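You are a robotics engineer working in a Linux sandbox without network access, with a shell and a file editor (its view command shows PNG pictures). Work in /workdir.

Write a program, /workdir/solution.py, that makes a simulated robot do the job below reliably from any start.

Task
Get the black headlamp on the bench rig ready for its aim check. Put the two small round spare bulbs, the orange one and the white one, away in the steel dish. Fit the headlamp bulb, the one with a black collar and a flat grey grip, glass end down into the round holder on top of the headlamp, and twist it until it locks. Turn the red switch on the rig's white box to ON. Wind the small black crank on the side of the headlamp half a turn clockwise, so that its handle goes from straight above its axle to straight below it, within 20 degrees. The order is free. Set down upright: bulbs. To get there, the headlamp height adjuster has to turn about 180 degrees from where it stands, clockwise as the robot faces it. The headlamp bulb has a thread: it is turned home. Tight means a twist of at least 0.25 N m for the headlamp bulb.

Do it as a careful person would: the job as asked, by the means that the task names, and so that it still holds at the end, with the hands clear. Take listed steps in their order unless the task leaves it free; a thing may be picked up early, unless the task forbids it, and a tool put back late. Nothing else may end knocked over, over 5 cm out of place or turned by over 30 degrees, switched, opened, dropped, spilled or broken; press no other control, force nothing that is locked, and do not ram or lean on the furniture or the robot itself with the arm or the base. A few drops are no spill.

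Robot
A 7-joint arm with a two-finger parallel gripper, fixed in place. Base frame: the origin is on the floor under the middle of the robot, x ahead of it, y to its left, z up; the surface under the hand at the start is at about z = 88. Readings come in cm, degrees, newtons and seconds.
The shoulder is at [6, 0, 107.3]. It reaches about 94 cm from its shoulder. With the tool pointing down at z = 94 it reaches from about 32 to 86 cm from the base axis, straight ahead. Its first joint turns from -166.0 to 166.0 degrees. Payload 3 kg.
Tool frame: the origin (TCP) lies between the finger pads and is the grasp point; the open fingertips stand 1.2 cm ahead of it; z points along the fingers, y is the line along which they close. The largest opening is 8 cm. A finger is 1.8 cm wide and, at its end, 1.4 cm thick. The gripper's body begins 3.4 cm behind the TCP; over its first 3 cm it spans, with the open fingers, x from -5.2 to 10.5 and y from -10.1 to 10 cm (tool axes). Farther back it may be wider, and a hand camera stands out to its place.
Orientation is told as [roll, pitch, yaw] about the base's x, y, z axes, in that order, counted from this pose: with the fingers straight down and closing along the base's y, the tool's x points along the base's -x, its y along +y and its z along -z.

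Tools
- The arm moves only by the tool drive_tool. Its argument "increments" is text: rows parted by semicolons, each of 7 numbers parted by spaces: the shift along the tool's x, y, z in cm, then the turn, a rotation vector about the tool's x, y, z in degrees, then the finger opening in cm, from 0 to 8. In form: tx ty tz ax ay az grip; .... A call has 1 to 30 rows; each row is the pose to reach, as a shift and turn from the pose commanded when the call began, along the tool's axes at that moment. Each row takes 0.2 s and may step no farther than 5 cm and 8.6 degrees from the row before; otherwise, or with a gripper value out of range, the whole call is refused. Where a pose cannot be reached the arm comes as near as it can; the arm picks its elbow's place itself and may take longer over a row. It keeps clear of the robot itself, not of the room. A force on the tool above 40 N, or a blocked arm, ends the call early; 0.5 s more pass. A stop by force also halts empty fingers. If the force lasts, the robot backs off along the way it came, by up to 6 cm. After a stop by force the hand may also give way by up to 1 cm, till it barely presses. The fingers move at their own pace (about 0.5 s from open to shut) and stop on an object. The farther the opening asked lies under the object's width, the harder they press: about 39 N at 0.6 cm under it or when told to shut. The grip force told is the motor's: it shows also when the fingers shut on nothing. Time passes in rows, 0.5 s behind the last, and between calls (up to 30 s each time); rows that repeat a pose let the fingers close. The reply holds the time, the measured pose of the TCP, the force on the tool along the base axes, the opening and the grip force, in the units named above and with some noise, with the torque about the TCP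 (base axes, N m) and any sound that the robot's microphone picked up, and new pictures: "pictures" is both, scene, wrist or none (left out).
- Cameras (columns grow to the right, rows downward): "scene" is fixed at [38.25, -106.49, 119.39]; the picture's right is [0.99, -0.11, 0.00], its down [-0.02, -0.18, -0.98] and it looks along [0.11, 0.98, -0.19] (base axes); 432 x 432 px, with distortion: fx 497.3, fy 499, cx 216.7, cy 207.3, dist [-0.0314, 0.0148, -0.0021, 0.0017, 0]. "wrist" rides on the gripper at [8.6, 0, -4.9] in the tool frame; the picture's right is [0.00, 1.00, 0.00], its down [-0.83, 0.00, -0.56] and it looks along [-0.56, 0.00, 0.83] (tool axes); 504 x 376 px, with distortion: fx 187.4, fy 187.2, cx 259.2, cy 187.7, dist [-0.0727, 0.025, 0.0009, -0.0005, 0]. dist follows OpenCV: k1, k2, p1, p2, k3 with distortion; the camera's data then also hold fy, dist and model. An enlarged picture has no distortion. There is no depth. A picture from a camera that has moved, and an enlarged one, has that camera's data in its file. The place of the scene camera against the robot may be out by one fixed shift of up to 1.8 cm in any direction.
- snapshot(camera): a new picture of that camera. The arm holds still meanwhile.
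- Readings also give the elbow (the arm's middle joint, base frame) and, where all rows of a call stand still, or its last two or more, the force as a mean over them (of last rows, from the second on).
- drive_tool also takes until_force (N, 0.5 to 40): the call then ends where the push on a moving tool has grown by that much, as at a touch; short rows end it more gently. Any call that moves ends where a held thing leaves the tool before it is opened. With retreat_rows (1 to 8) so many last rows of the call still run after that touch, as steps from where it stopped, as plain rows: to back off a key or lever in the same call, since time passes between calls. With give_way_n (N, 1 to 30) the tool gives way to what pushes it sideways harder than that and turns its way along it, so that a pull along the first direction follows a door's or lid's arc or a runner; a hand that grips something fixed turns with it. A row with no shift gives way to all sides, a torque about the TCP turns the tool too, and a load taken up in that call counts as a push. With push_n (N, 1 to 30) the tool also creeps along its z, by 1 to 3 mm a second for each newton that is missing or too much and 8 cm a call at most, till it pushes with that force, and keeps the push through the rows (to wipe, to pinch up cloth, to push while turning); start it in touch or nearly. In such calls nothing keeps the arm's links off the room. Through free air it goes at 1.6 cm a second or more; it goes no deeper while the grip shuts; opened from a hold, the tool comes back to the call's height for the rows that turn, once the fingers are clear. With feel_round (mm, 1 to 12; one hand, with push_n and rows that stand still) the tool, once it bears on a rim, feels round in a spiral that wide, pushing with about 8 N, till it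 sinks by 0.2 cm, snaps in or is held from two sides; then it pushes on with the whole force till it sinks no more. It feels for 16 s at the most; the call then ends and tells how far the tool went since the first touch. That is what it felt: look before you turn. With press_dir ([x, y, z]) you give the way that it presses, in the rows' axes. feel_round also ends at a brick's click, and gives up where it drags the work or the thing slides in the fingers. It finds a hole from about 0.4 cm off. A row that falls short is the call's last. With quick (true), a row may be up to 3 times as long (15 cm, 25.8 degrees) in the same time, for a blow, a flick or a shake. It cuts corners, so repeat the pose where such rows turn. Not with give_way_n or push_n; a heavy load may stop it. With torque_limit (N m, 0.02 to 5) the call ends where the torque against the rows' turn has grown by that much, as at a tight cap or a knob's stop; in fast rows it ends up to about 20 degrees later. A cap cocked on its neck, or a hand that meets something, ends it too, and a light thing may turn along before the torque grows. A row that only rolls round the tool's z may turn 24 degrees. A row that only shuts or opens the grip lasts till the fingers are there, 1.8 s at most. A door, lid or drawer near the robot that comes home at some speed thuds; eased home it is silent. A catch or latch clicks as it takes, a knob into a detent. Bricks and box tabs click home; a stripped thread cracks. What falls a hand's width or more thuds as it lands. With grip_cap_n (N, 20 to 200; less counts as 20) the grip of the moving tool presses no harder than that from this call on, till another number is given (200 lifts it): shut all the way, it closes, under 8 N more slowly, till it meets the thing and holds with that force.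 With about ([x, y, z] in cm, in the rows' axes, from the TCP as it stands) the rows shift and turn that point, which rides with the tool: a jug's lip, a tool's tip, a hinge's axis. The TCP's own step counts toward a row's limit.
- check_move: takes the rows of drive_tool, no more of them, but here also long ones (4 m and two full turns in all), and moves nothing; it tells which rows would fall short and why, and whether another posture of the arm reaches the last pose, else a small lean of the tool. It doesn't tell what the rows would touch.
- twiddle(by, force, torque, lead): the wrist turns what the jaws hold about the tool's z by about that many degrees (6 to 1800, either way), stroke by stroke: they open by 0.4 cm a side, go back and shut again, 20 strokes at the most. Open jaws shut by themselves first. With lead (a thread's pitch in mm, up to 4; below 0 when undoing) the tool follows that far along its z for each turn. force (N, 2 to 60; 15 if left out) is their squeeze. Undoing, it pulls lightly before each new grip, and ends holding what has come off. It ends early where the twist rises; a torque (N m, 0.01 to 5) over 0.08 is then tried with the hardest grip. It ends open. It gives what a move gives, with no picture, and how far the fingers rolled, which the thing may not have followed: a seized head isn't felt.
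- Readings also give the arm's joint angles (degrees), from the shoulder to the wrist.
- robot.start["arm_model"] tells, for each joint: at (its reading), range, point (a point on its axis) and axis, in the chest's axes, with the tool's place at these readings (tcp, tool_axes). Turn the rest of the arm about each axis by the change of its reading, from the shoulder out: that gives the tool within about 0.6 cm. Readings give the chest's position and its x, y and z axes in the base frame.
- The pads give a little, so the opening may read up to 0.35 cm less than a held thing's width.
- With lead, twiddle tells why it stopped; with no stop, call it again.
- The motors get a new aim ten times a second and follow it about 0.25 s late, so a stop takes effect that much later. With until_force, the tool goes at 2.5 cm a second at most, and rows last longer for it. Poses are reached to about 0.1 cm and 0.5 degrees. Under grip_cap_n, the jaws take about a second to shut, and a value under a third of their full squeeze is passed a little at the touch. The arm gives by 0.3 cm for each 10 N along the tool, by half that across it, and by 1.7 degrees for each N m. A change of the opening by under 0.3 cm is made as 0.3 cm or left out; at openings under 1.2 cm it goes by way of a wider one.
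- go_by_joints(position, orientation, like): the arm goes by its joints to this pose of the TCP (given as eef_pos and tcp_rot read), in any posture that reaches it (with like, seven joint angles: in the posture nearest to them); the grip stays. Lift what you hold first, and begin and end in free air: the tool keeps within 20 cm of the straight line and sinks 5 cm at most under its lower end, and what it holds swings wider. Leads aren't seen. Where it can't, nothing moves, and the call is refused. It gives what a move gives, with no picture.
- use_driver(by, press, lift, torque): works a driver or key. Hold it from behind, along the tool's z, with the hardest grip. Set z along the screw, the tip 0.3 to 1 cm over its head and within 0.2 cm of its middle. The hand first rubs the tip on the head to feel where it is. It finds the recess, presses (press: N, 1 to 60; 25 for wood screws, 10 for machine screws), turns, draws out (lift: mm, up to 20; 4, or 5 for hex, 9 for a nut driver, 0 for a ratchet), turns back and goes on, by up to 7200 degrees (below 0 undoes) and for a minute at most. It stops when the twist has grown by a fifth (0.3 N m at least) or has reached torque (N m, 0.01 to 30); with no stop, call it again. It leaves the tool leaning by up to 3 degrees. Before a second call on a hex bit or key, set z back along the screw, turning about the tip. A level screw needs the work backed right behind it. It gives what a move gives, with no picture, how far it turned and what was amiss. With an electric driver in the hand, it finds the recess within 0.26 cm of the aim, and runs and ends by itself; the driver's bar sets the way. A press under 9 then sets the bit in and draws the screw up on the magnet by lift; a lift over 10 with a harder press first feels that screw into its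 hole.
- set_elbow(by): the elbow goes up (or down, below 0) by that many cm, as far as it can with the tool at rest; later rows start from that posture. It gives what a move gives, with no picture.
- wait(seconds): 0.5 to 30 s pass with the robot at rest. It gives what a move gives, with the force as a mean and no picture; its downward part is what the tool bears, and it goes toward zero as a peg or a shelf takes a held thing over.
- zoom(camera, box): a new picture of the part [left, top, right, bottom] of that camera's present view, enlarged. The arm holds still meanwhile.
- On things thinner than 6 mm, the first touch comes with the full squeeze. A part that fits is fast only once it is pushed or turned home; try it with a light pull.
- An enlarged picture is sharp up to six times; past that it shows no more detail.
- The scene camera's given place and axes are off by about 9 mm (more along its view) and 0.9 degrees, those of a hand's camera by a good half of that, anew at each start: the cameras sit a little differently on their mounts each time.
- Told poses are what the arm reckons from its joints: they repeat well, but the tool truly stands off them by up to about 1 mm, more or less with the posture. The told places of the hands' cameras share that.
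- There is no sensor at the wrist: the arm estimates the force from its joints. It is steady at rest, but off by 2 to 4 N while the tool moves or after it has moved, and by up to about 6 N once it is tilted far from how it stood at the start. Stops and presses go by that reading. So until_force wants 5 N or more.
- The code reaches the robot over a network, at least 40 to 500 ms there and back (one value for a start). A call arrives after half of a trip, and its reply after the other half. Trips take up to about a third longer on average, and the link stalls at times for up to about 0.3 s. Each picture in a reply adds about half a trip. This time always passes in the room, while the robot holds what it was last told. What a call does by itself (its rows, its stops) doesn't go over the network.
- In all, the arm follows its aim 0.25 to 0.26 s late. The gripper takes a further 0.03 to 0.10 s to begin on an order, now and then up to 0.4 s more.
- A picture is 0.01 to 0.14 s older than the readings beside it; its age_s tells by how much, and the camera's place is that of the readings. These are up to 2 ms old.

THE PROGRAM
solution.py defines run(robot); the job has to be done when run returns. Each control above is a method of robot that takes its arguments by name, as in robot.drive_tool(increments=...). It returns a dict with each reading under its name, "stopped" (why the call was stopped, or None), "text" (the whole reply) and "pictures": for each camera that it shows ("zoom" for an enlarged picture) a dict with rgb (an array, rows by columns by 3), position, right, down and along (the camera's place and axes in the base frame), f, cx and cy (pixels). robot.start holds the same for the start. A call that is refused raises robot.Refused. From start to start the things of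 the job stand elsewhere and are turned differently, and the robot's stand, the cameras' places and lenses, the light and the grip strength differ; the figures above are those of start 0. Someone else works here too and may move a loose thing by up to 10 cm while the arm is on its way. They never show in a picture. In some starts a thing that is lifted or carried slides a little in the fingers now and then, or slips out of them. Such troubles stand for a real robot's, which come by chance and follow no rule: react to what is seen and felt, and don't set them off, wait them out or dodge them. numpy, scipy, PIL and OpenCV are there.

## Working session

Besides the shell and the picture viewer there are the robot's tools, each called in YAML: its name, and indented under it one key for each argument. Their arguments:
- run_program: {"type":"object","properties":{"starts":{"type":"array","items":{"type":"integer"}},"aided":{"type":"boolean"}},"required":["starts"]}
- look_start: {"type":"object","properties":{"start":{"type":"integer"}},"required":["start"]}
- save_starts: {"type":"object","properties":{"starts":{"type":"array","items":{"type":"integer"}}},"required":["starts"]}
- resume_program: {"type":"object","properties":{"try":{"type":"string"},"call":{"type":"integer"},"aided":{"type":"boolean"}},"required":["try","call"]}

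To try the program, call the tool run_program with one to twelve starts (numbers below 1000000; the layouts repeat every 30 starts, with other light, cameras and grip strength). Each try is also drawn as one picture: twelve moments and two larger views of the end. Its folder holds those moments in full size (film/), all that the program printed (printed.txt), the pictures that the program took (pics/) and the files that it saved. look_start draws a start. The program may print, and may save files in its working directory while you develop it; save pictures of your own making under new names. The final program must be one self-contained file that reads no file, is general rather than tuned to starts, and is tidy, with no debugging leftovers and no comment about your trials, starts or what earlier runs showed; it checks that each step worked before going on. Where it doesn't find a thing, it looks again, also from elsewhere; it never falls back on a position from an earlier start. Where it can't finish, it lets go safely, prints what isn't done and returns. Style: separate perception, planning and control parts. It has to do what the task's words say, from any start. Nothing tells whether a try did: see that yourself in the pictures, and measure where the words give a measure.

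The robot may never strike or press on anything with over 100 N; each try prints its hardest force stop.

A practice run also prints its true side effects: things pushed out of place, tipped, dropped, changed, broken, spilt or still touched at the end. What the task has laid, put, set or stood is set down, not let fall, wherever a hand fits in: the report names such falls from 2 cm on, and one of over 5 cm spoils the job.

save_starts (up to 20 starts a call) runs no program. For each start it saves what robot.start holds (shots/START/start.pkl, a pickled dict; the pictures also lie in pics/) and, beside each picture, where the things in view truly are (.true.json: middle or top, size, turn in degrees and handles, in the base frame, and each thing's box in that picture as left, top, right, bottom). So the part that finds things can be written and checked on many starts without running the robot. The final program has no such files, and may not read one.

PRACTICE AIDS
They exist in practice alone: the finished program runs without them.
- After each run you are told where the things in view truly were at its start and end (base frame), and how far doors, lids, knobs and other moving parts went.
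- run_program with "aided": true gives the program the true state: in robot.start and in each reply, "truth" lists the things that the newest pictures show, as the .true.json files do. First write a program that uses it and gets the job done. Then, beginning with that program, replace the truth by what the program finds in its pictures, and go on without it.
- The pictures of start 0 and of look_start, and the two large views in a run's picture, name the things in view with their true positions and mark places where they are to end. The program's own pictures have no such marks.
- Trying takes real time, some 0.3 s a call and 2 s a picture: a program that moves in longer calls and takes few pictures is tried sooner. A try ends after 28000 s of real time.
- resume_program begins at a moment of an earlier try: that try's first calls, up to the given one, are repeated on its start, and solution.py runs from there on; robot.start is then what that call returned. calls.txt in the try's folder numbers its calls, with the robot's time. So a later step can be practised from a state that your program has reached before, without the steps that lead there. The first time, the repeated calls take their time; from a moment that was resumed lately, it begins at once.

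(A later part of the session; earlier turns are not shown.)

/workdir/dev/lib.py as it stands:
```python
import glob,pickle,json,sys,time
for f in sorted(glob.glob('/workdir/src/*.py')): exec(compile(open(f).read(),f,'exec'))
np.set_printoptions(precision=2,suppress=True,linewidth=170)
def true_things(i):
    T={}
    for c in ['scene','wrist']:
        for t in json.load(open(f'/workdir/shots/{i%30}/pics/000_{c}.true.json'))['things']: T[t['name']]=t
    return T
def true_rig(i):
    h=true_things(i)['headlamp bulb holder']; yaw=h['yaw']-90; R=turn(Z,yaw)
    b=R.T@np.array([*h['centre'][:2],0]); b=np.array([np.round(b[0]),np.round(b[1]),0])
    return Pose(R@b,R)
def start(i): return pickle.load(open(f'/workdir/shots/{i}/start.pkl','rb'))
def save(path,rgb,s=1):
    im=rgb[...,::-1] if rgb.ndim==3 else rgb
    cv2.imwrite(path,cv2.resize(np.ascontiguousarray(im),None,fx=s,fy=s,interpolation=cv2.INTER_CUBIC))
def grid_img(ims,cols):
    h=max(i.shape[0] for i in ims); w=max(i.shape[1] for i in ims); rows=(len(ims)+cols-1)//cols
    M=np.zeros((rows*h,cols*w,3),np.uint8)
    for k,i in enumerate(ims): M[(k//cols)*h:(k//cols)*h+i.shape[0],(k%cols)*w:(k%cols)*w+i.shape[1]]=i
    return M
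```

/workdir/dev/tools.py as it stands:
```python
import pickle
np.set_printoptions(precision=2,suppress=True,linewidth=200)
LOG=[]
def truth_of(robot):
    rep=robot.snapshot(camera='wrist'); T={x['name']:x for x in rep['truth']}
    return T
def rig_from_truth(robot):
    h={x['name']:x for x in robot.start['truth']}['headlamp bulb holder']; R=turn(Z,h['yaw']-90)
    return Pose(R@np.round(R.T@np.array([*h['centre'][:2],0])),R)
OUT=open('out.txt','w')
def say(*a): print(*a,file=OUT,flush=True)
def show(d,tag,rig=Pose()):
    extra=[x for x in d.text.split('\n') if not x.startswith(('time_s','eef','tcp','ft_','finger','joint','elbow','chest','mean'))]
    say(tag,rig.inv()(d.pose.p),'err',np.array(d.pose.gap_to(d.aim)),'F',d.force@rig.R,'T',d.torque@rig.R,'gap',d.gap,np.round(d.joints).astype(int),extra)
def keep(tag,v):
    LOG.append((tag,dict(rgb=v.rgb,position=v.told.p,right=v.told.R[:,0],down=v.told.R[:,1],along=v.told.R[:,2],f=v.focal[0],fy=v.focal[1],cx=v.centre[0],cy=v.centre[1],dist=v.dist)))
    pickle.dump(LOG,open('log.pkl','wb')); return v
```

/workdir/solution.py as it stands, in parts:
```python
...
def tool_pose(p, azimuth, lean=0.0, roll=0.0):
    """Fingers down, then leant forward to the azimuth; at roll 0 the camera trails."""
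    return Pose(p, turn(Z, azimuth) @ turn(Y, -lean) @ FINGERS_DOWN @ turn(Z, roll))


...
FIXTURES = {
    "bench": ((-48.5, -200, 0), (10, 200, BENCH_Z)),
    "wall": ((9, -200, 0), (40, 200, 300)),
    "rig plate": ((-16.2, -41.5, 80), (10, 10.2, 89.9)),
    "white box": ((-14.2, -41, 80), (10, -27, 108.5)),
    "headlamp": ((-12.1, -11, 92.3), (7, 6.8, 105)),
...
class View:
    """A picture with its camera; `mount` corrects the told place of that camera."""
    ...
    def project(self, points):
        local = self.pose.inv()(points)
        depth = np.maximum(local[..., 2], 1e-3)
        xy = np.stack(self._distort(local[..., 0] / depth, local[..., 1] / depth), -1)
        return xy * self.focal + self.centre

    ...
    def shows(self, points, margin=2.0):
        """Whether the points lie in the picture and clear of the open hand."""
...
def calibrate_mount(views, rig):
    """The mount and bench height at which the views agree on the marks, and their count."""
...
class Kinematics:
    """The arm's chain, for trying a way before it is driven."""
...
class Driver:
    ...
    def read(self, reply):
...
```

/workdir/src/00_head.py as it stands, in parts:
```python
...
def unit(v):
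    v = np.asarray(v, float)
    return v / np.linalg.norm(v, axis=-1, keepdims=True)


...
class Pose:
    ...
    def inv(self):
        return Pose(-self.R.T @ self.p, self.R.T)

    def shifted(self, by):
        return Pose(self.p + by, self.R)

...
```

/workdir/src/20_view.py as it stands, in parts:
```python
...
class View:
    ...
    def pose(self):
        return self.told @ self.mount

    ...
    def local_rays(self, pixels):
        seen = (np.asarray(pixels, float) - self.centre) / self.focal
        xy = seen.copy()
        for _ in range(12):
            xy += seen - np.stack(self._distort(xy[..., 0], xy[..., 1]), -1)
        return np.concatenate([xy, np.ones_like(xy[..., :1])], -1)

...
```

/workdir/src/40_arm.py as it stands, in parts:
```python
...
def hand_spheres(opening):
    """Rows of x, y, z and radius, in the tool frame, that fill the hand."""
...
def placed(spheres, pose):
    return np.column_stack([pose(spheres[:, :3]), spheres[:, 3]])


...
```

View /workdir/runs/007_start7/film.png

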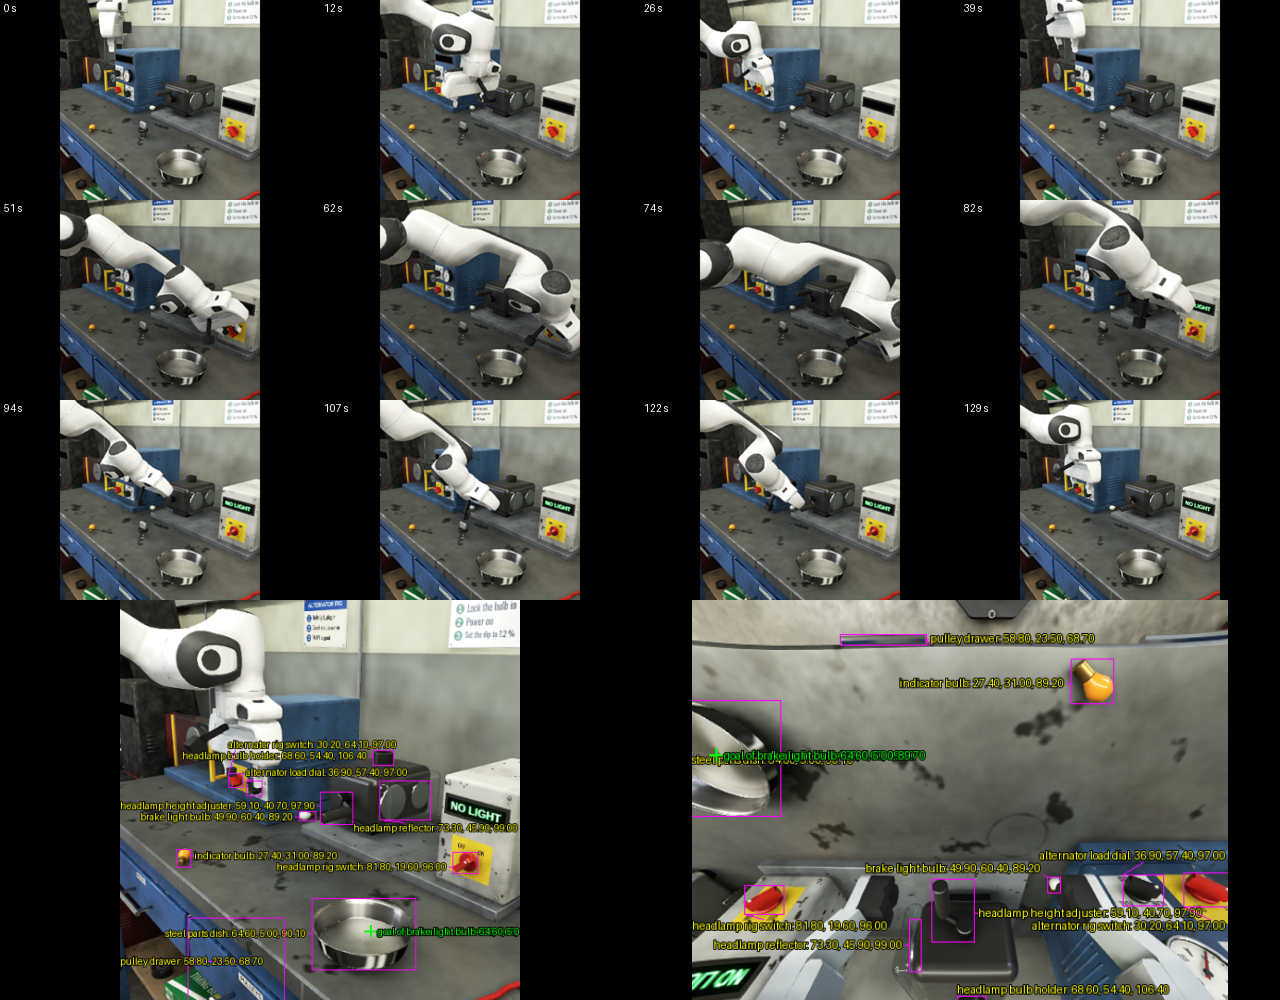

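```bash
cd /workdir
cat > dev/c5.py <<'E'
exec(open('/workdir/dev/lib.py').read())
log=pickle.load(open('runs/007_start7/log.pkl','rb')); rig=true_rig(7)
vs=[View(p,hand_in_view=True) for t,p in log if t=='view']; m,h,n=calibrate_mount(vs,rig); print(m.p,h,n)
al=[View(p,m,t=='alley') for t,p in log if t.startswith('alley')]
def boxes(v,s,B):
    im=cv2.resize(np.clip(255*(v.rgb/255.)**0.7,0,255).astype(np.uint8),None,fx=s,fy=s,interpolation=cv2.INTER_CUBIC)
    for lo,hi in B:
        lo=np.maximum(lo,[-99,-99,88])
        C=np.array(list(itertools.product(*zip(lo,hi))),float)
        for a,b in itertools.combinations(C,2):
            if np.sum(a!=b)==1:
                P=rig(np.linspace(a,b,200)); P=P[v.shows(P)]
                if len(P)>1: cv2.polylines(im,[np.round(((v.project(P)+.5)*s-.5)*16).astype(np.int32)],False,(0,255,0),1,cv2.LINE_AA,4)
    return im
if __name__=='__main__':
    B=[FIXTURES[k] for k in ['rig plate','headlamp','blue plate','blue box','blue controls']]
    save('dev/m1.png',grid_img([boxes(al[k],1.3,B) for k in [0,2,4,1,3,5]],3))
E
python3 dev/c5.py
```

```text
[-0.37 -0.42  0.27] 88.03811657356557 318
```

View /workdir/dev/m1.png

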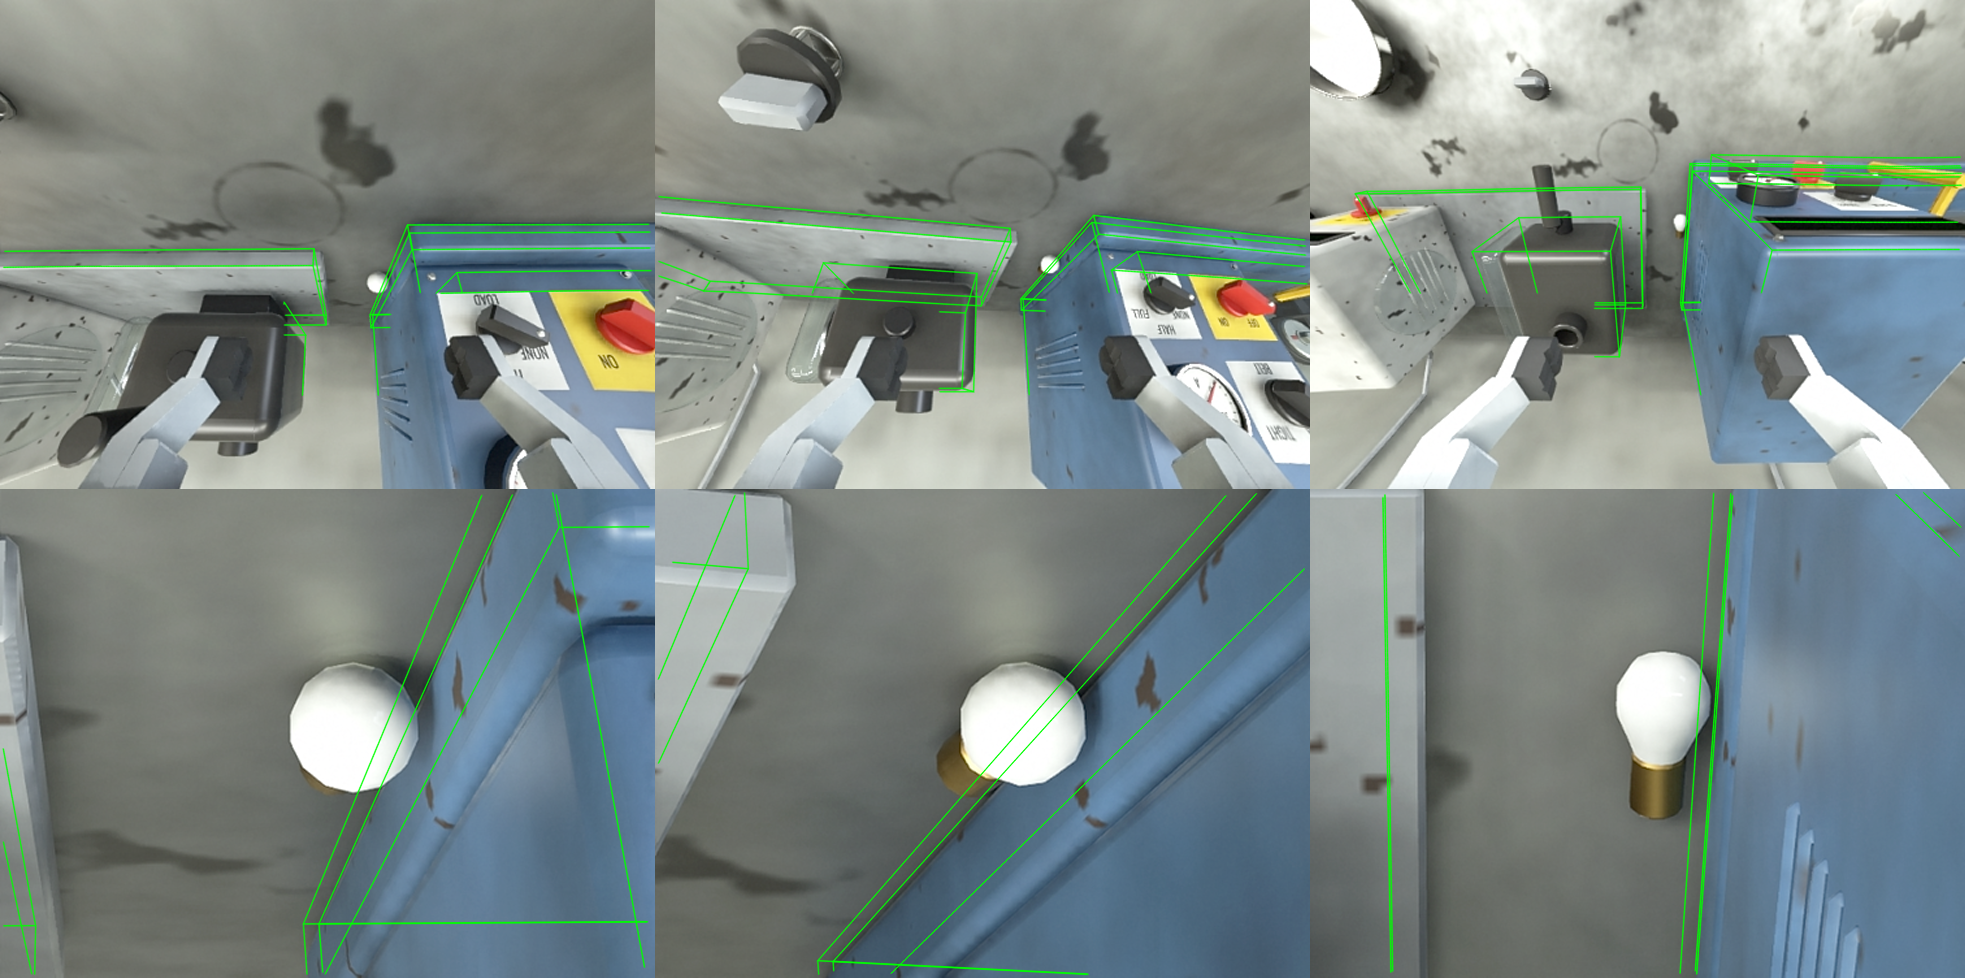

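```bash
cd /workdir; cat > dev/c6.py <<'E'
exec(open('/workdir/dev/c5.py').read().split("if __name__")[0])
s=lambda x,y:((x+.5)/1.3-.5,(y+.5)/1.3-.5)
def ray(v,uv): return rig.inv()(v.pose.p), unit(rig.R.T@v.pose.R@v.local_rays(np.array(uv,float)))
def pl(v,uv,k,val):
    o,d=ray(v,uv); return o+d*(val-o[k])/d[k]
def line_x(*obs):
    "line parallel to x seen in several views -> y,z"
    A=[];b=[]
    for v,uv in obs:
        o,d=ray(v,uv); n=unit([-d[2],d[1]]); A.append(n); b.append(n@o[1:])
    return np.linalg.lstsq(np.array(A),np.array(b),rcond=None)[0]
def tri(*obs):
    A=np.zeros((3,3));b=np.zeros(3); L=[]
    for v,uv in obs:
        o,d=ray(v,uv); P=np.eye(3)-np.outer(d,d); A+=P; b+=P@o; L.append((P,o))
    x=np.linalg.solve(A,b); return x, np.array([np.linalg.norm(P@(x-o)) for P,o in L])
print('plate top edge',line_x((al[5],s(115,240)),(al[3],s(60,225))),'corner',pl(al[3],s(136,14),2,88),pl(al[3],s(139,92),2,90))
print('blue plate foot',pl(al[5],s(412,230),2,88),pl(al[1],s(490,70),2,88),pl(al[3],s(520,90),2,88))
print('blue junction',line_x((al[1],s(470,290)),(al[3],s(490,320))), line_x((al[1],s(470,290)),(al[5],s(440,200))))
print('blue side far edge',pl(al[0],s(385,470),0,9),pl(al[2],s(1033-655,470),0,9),pl(al[4],s(1712-1310,462),2,118),pl(al[4],s(1775-1310,250),2,118))
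print('blue front corner',pl(al[1],s(610,135),2,90.5),pl(al[0],s(411,228),2,88))
print('lamp side',pl(al[0],s(303,370),0,5.5),pl(al[4],s(1617-1310,350),2,104),pl(al[4],s(1622-1310,255),2,104),pl(al[4],s(1570-1310,251),2,104),pl(al[2],s(900-655,279),0,-11.5),pl(al[2],s(967-655,330),0,-11))
print('globe',tri((al[1],s(354,238)),(al[3],s(367,235)),(al[5],s(353,209))))
print('base end',pl(al[5],s(346,328),2,89.2),pl(al[5],s(347,277),2,89.6),'top',pl(al[5],s(353,162),2,89.2),'w',pl(al[5],s(320,300),2,89.2),pl(al[5],s(373,300),2,89.2))
print('base end2',tri((al[5],s(346,324)),(al[3],s(311,275))))
print('dial',tri((al[0],s(541,333)),(al[2],s(1192-655,304))),pl(al[4],s(1765-1310,175),2,106),pl(al[4],s(1738-1310,188),2,106))
E
python3 dev/c6.py
```

```text
[-0.37 -0.42  0.27] 88.03811657356557 318
plate top edge [11.23 89.15] corner [-15.45  11.25  88.  ] [-16.08  11.03  90.  ]
blue plate foot [-8.94 19.49 88.  ] [-14.71  19.43  88.  ] [-14.05  19.24  88.  ]
blue junction [18.26 92.47] [19.71 90.41]
blue side far edge [  9.    19.46 111.58] [  9.    18.94 116.85] [  9.95  19.12 118.  ] [-18.86  19.65 118.  ]
blue front corner [-17.25  20.37  90.5 ] [-19.74  19.3   88.  ]
lamp side [ 5.5   6.96 98.1 ] [  6.72   6.4  104.  ] [-10.94   8.13 104.  ] [-11.55   1.44 104.  ] [-11.5   -2.17  93.48] [-11.     6.03  98.91]
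globe (array([-10.04,  17.57,  89.3 ]), array([0.03, 0.04, 0.05]))
base end [-6.5  17.64 89.2 ] [-8.21 17.52 89.6 ] top [-11.35  17.56  89.2 ] w [-7.35 16.87 89.2 ] [-7.35 18.34 89.2 ]
base end2 (array([-6.35, 17.73, 88.58]), array([0.01, 0.01]))
dial (array([-20.56,  26.99,  97.69]), array([0.28, 0.28])) [-21.51  23.82 106.  ] [-20.1   21.13 106.  ]
```

```bash
cd /workdir; cat > dev/h1.py <<'E'
exec(open('/workdir/dev/lib.py').read())
log=pickle.load(open('runs/003_start0/log.pkl','rb'))
zs=[View(r['pictures']['zoom']) for t,r in log if 'zoom' in r['pictures']][4:6]
tools=[tool_pose([48.0,-20.05,108.03],0),tool_pose([47.99,-19.96,107.98],90.2)]
off=eval(sys.argv[1]); ims=[]
for v,T in zip(zs,tools):
    T=T.shifted(off); s=3
    im=cv2.resize(np.clip(255*(v.rgb/255.)**0.7,0,255).astype(np.uint8),None,fx=s,fy=s,interpolation=cv2.INTER_CUBIC)
    S=placed(hand_spheres(8),T); uv=(v.project(S[:,:3])+.5)*s; rr=S[:,3]*v.focal[0]*s/v.pose.inv()(S[:,:3])[:,2]
    m=np.zeros(im.shape[:2],np.uint8)
    for c,r in zip(uv,rr): cv2.circle(m,(int(c[0]),int(c[1])),int(r),255,-1)
    cv2.drawContours(im,cv2.findContours(m,cv2.RETR_LIST,cv2.CHAIN_APPROX_NONE)[0],-1,(255,0,0),1)
    c=(v.project(T([8.6,0,-4.9]))+.5)*s; cv2.circle(im,(int(c[0]),int(c[1])),3,(0,255,0),-1)
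    ims.append(im[200:1050,240:1230])
save('dev/m1.png',grid_img(ims,2))
E
python3 dev/h1.py "[-0.2,0,0.0]"
```

```text
(no output)
```

View /workdir/dev/m1.png

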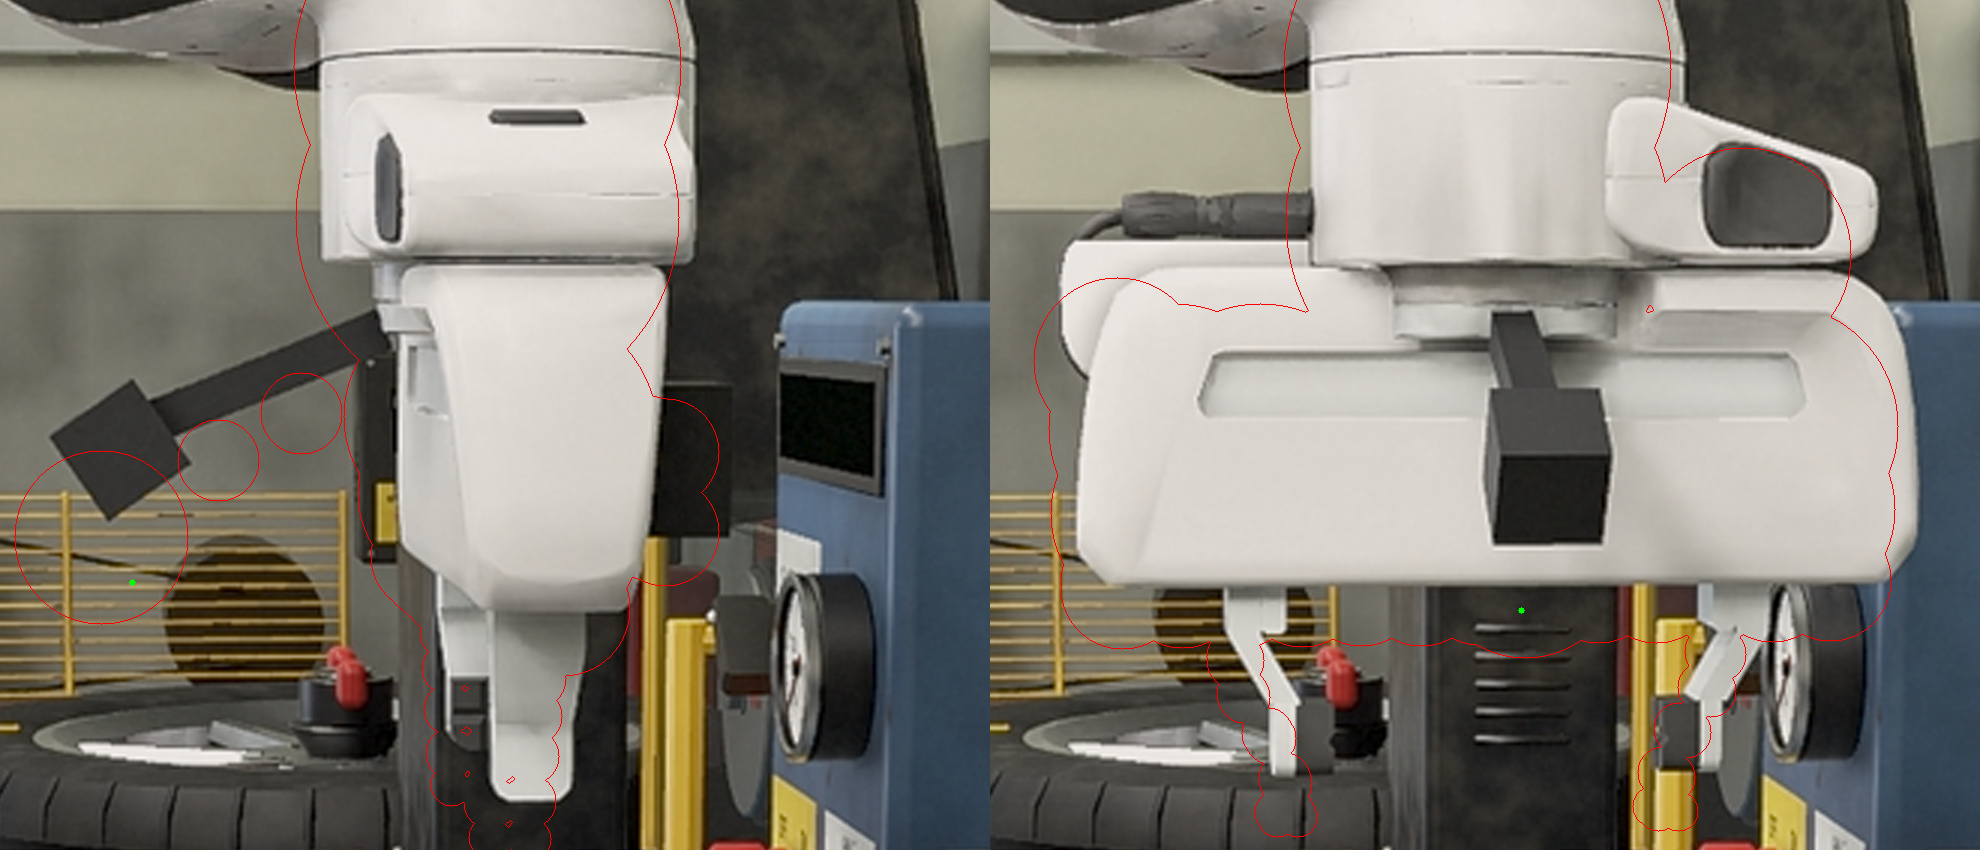

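```bash
cd /workdir; ls -la . src dev runs
```

```text
.:
total 60
drwxr-xr-x  8 agent agent  4096 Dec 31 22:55 .
drwxr-xr-x 22 root  root   4096 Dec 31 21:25 ..
drwxr-xr-x  2 agent agent  4096 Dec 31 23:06 dev
drwxr-xr-x  2 agent agent  4096 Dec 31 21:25 pics
drwxr-xr-x  9 agent agent  4096 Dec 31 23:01 runs
drwxr-xr-x 32 agent agent  4096 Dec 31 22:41 shots
-rw-r--r--  1 agent agent 24422 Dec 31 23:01 solution.py
drwxr-xr-x  2 agent agent  4096 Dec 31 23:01 src
drwxr-xr-x  3 agent agent  4096 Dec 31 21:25 start0

dev:
total 5568
drwxr-xr-x 2 agent agent    4096 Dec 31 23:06 .
drwxr-xr-x 8 agent agent    4096 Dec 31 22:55 ..
-rw-r--r-- 1 agent agent    2646 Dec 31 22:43 base0.py
-rw-r--r-- 1 agent agent     730 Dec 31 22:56 c1.py
-rw-r--r-- 1 agent agent    1203 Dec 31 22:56 c2.py
-rw-r--r-- 1 agent agent    2078 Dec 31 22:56 c3.py
-rw-r--r-- 1 agent agent    1119 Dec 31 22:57 c4.py
-rw-r--r-- 1 agent agent    1031 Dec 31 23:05 c5.py
-rw-r--r-- 1 agent agent    1985 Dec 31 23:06 c6.py
-rw-r--r-- 1 agent agent    1228 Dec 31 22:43 e1.py
-rw-r--r-- 1 agent agent    1143 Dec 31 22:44 e2.py
-rw-r--r-- 1 agent agent     803 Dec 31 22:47 e3.py
-rw-r--r-- 1 agent agent    1011 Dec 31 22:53 e4.py
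-rw-r--r-- 1 agent agent    2207 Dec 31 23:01 e5.py
-rw-r--r-- 1 agent agent     948 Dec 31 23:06 h1.py
-rw-r--r-- 1 agent agent    1410 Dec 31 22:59 k1.py
-rw-r--r-- 1 agent agent    1873 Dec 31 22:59 k2.py
-rw-r--r-- 1 agent agent    1100 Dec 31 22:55 lib.py
-rw-r--r-- 1 agent agent 1780936 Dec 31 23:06 m1.png
-rw-r--r-- 1 agent agent 3814175 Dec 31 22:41 m2.png
-rw-r--r-- 1 agent agent     794 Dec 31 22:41 mont.py
-rw-r--r-- 1 agent agent     278 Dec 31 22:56 mount0.pkl
-rw-r--r-- 1 agent agent     278 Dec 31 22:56 mount1.pkl
-rw-r--r-- 1 agent agent     278 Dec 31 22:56 mount13.pkl
-rw-r--r-- 1 agent agent     720 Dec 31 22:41 tab.py
-rw-r--r-- 1 agent agent     881 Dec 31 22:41 tab2.py
-rw-r--r-- 1 agent agent    1020 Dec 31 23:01 tools.py

runs:
total 36
drwxr-xr-x 9 agent agent 4096 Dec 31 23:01 .
drwxr-xr-x 8 agent agent 4096 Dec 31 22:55 ..
drwxr-xr-x 4 agent agent 4096 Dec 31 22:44 003_start0
drwxr-xr-x 4 agent agent 4096 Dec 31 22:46 004_start11
drwxr-xr-x 4 agent agent 4096 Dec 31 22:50 005_start11
drwxr-xr-x 4 agent agent 4096 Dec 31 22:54 006_start0
drwxr-xr-x 4 agent agent 4096 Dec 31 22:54 006_start1
drwxr-xr-x 4 agent agent 4096 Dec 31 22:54 006_start13
drwxr-xr-x 4 agent agent 4096 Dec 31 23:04 007_start7

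src:
total 36
drwxr-xr-x 2 agent agent 4096 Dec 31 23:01 .
drwxr-xr-x 8 agent agent 4096 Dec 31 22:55 ..
-rw-r--r-- 1 agent agent 3197 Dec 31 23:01 00_head.py
-rw-r--r-- 1 agent agent 1621 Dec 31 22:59 10_model.py
-rw-r--r-- 1 agent agent 3583 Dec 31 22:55 20_view.py
-rw-r--r-- 1 agent agent 3256 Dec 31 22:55 22_calib.py
-rw-r--r-- 1 agent agent 5929 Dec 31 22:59 40_arm.py
-rw-r--r-- 1 agent agent 3609 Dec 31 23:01 60_driver.py
```

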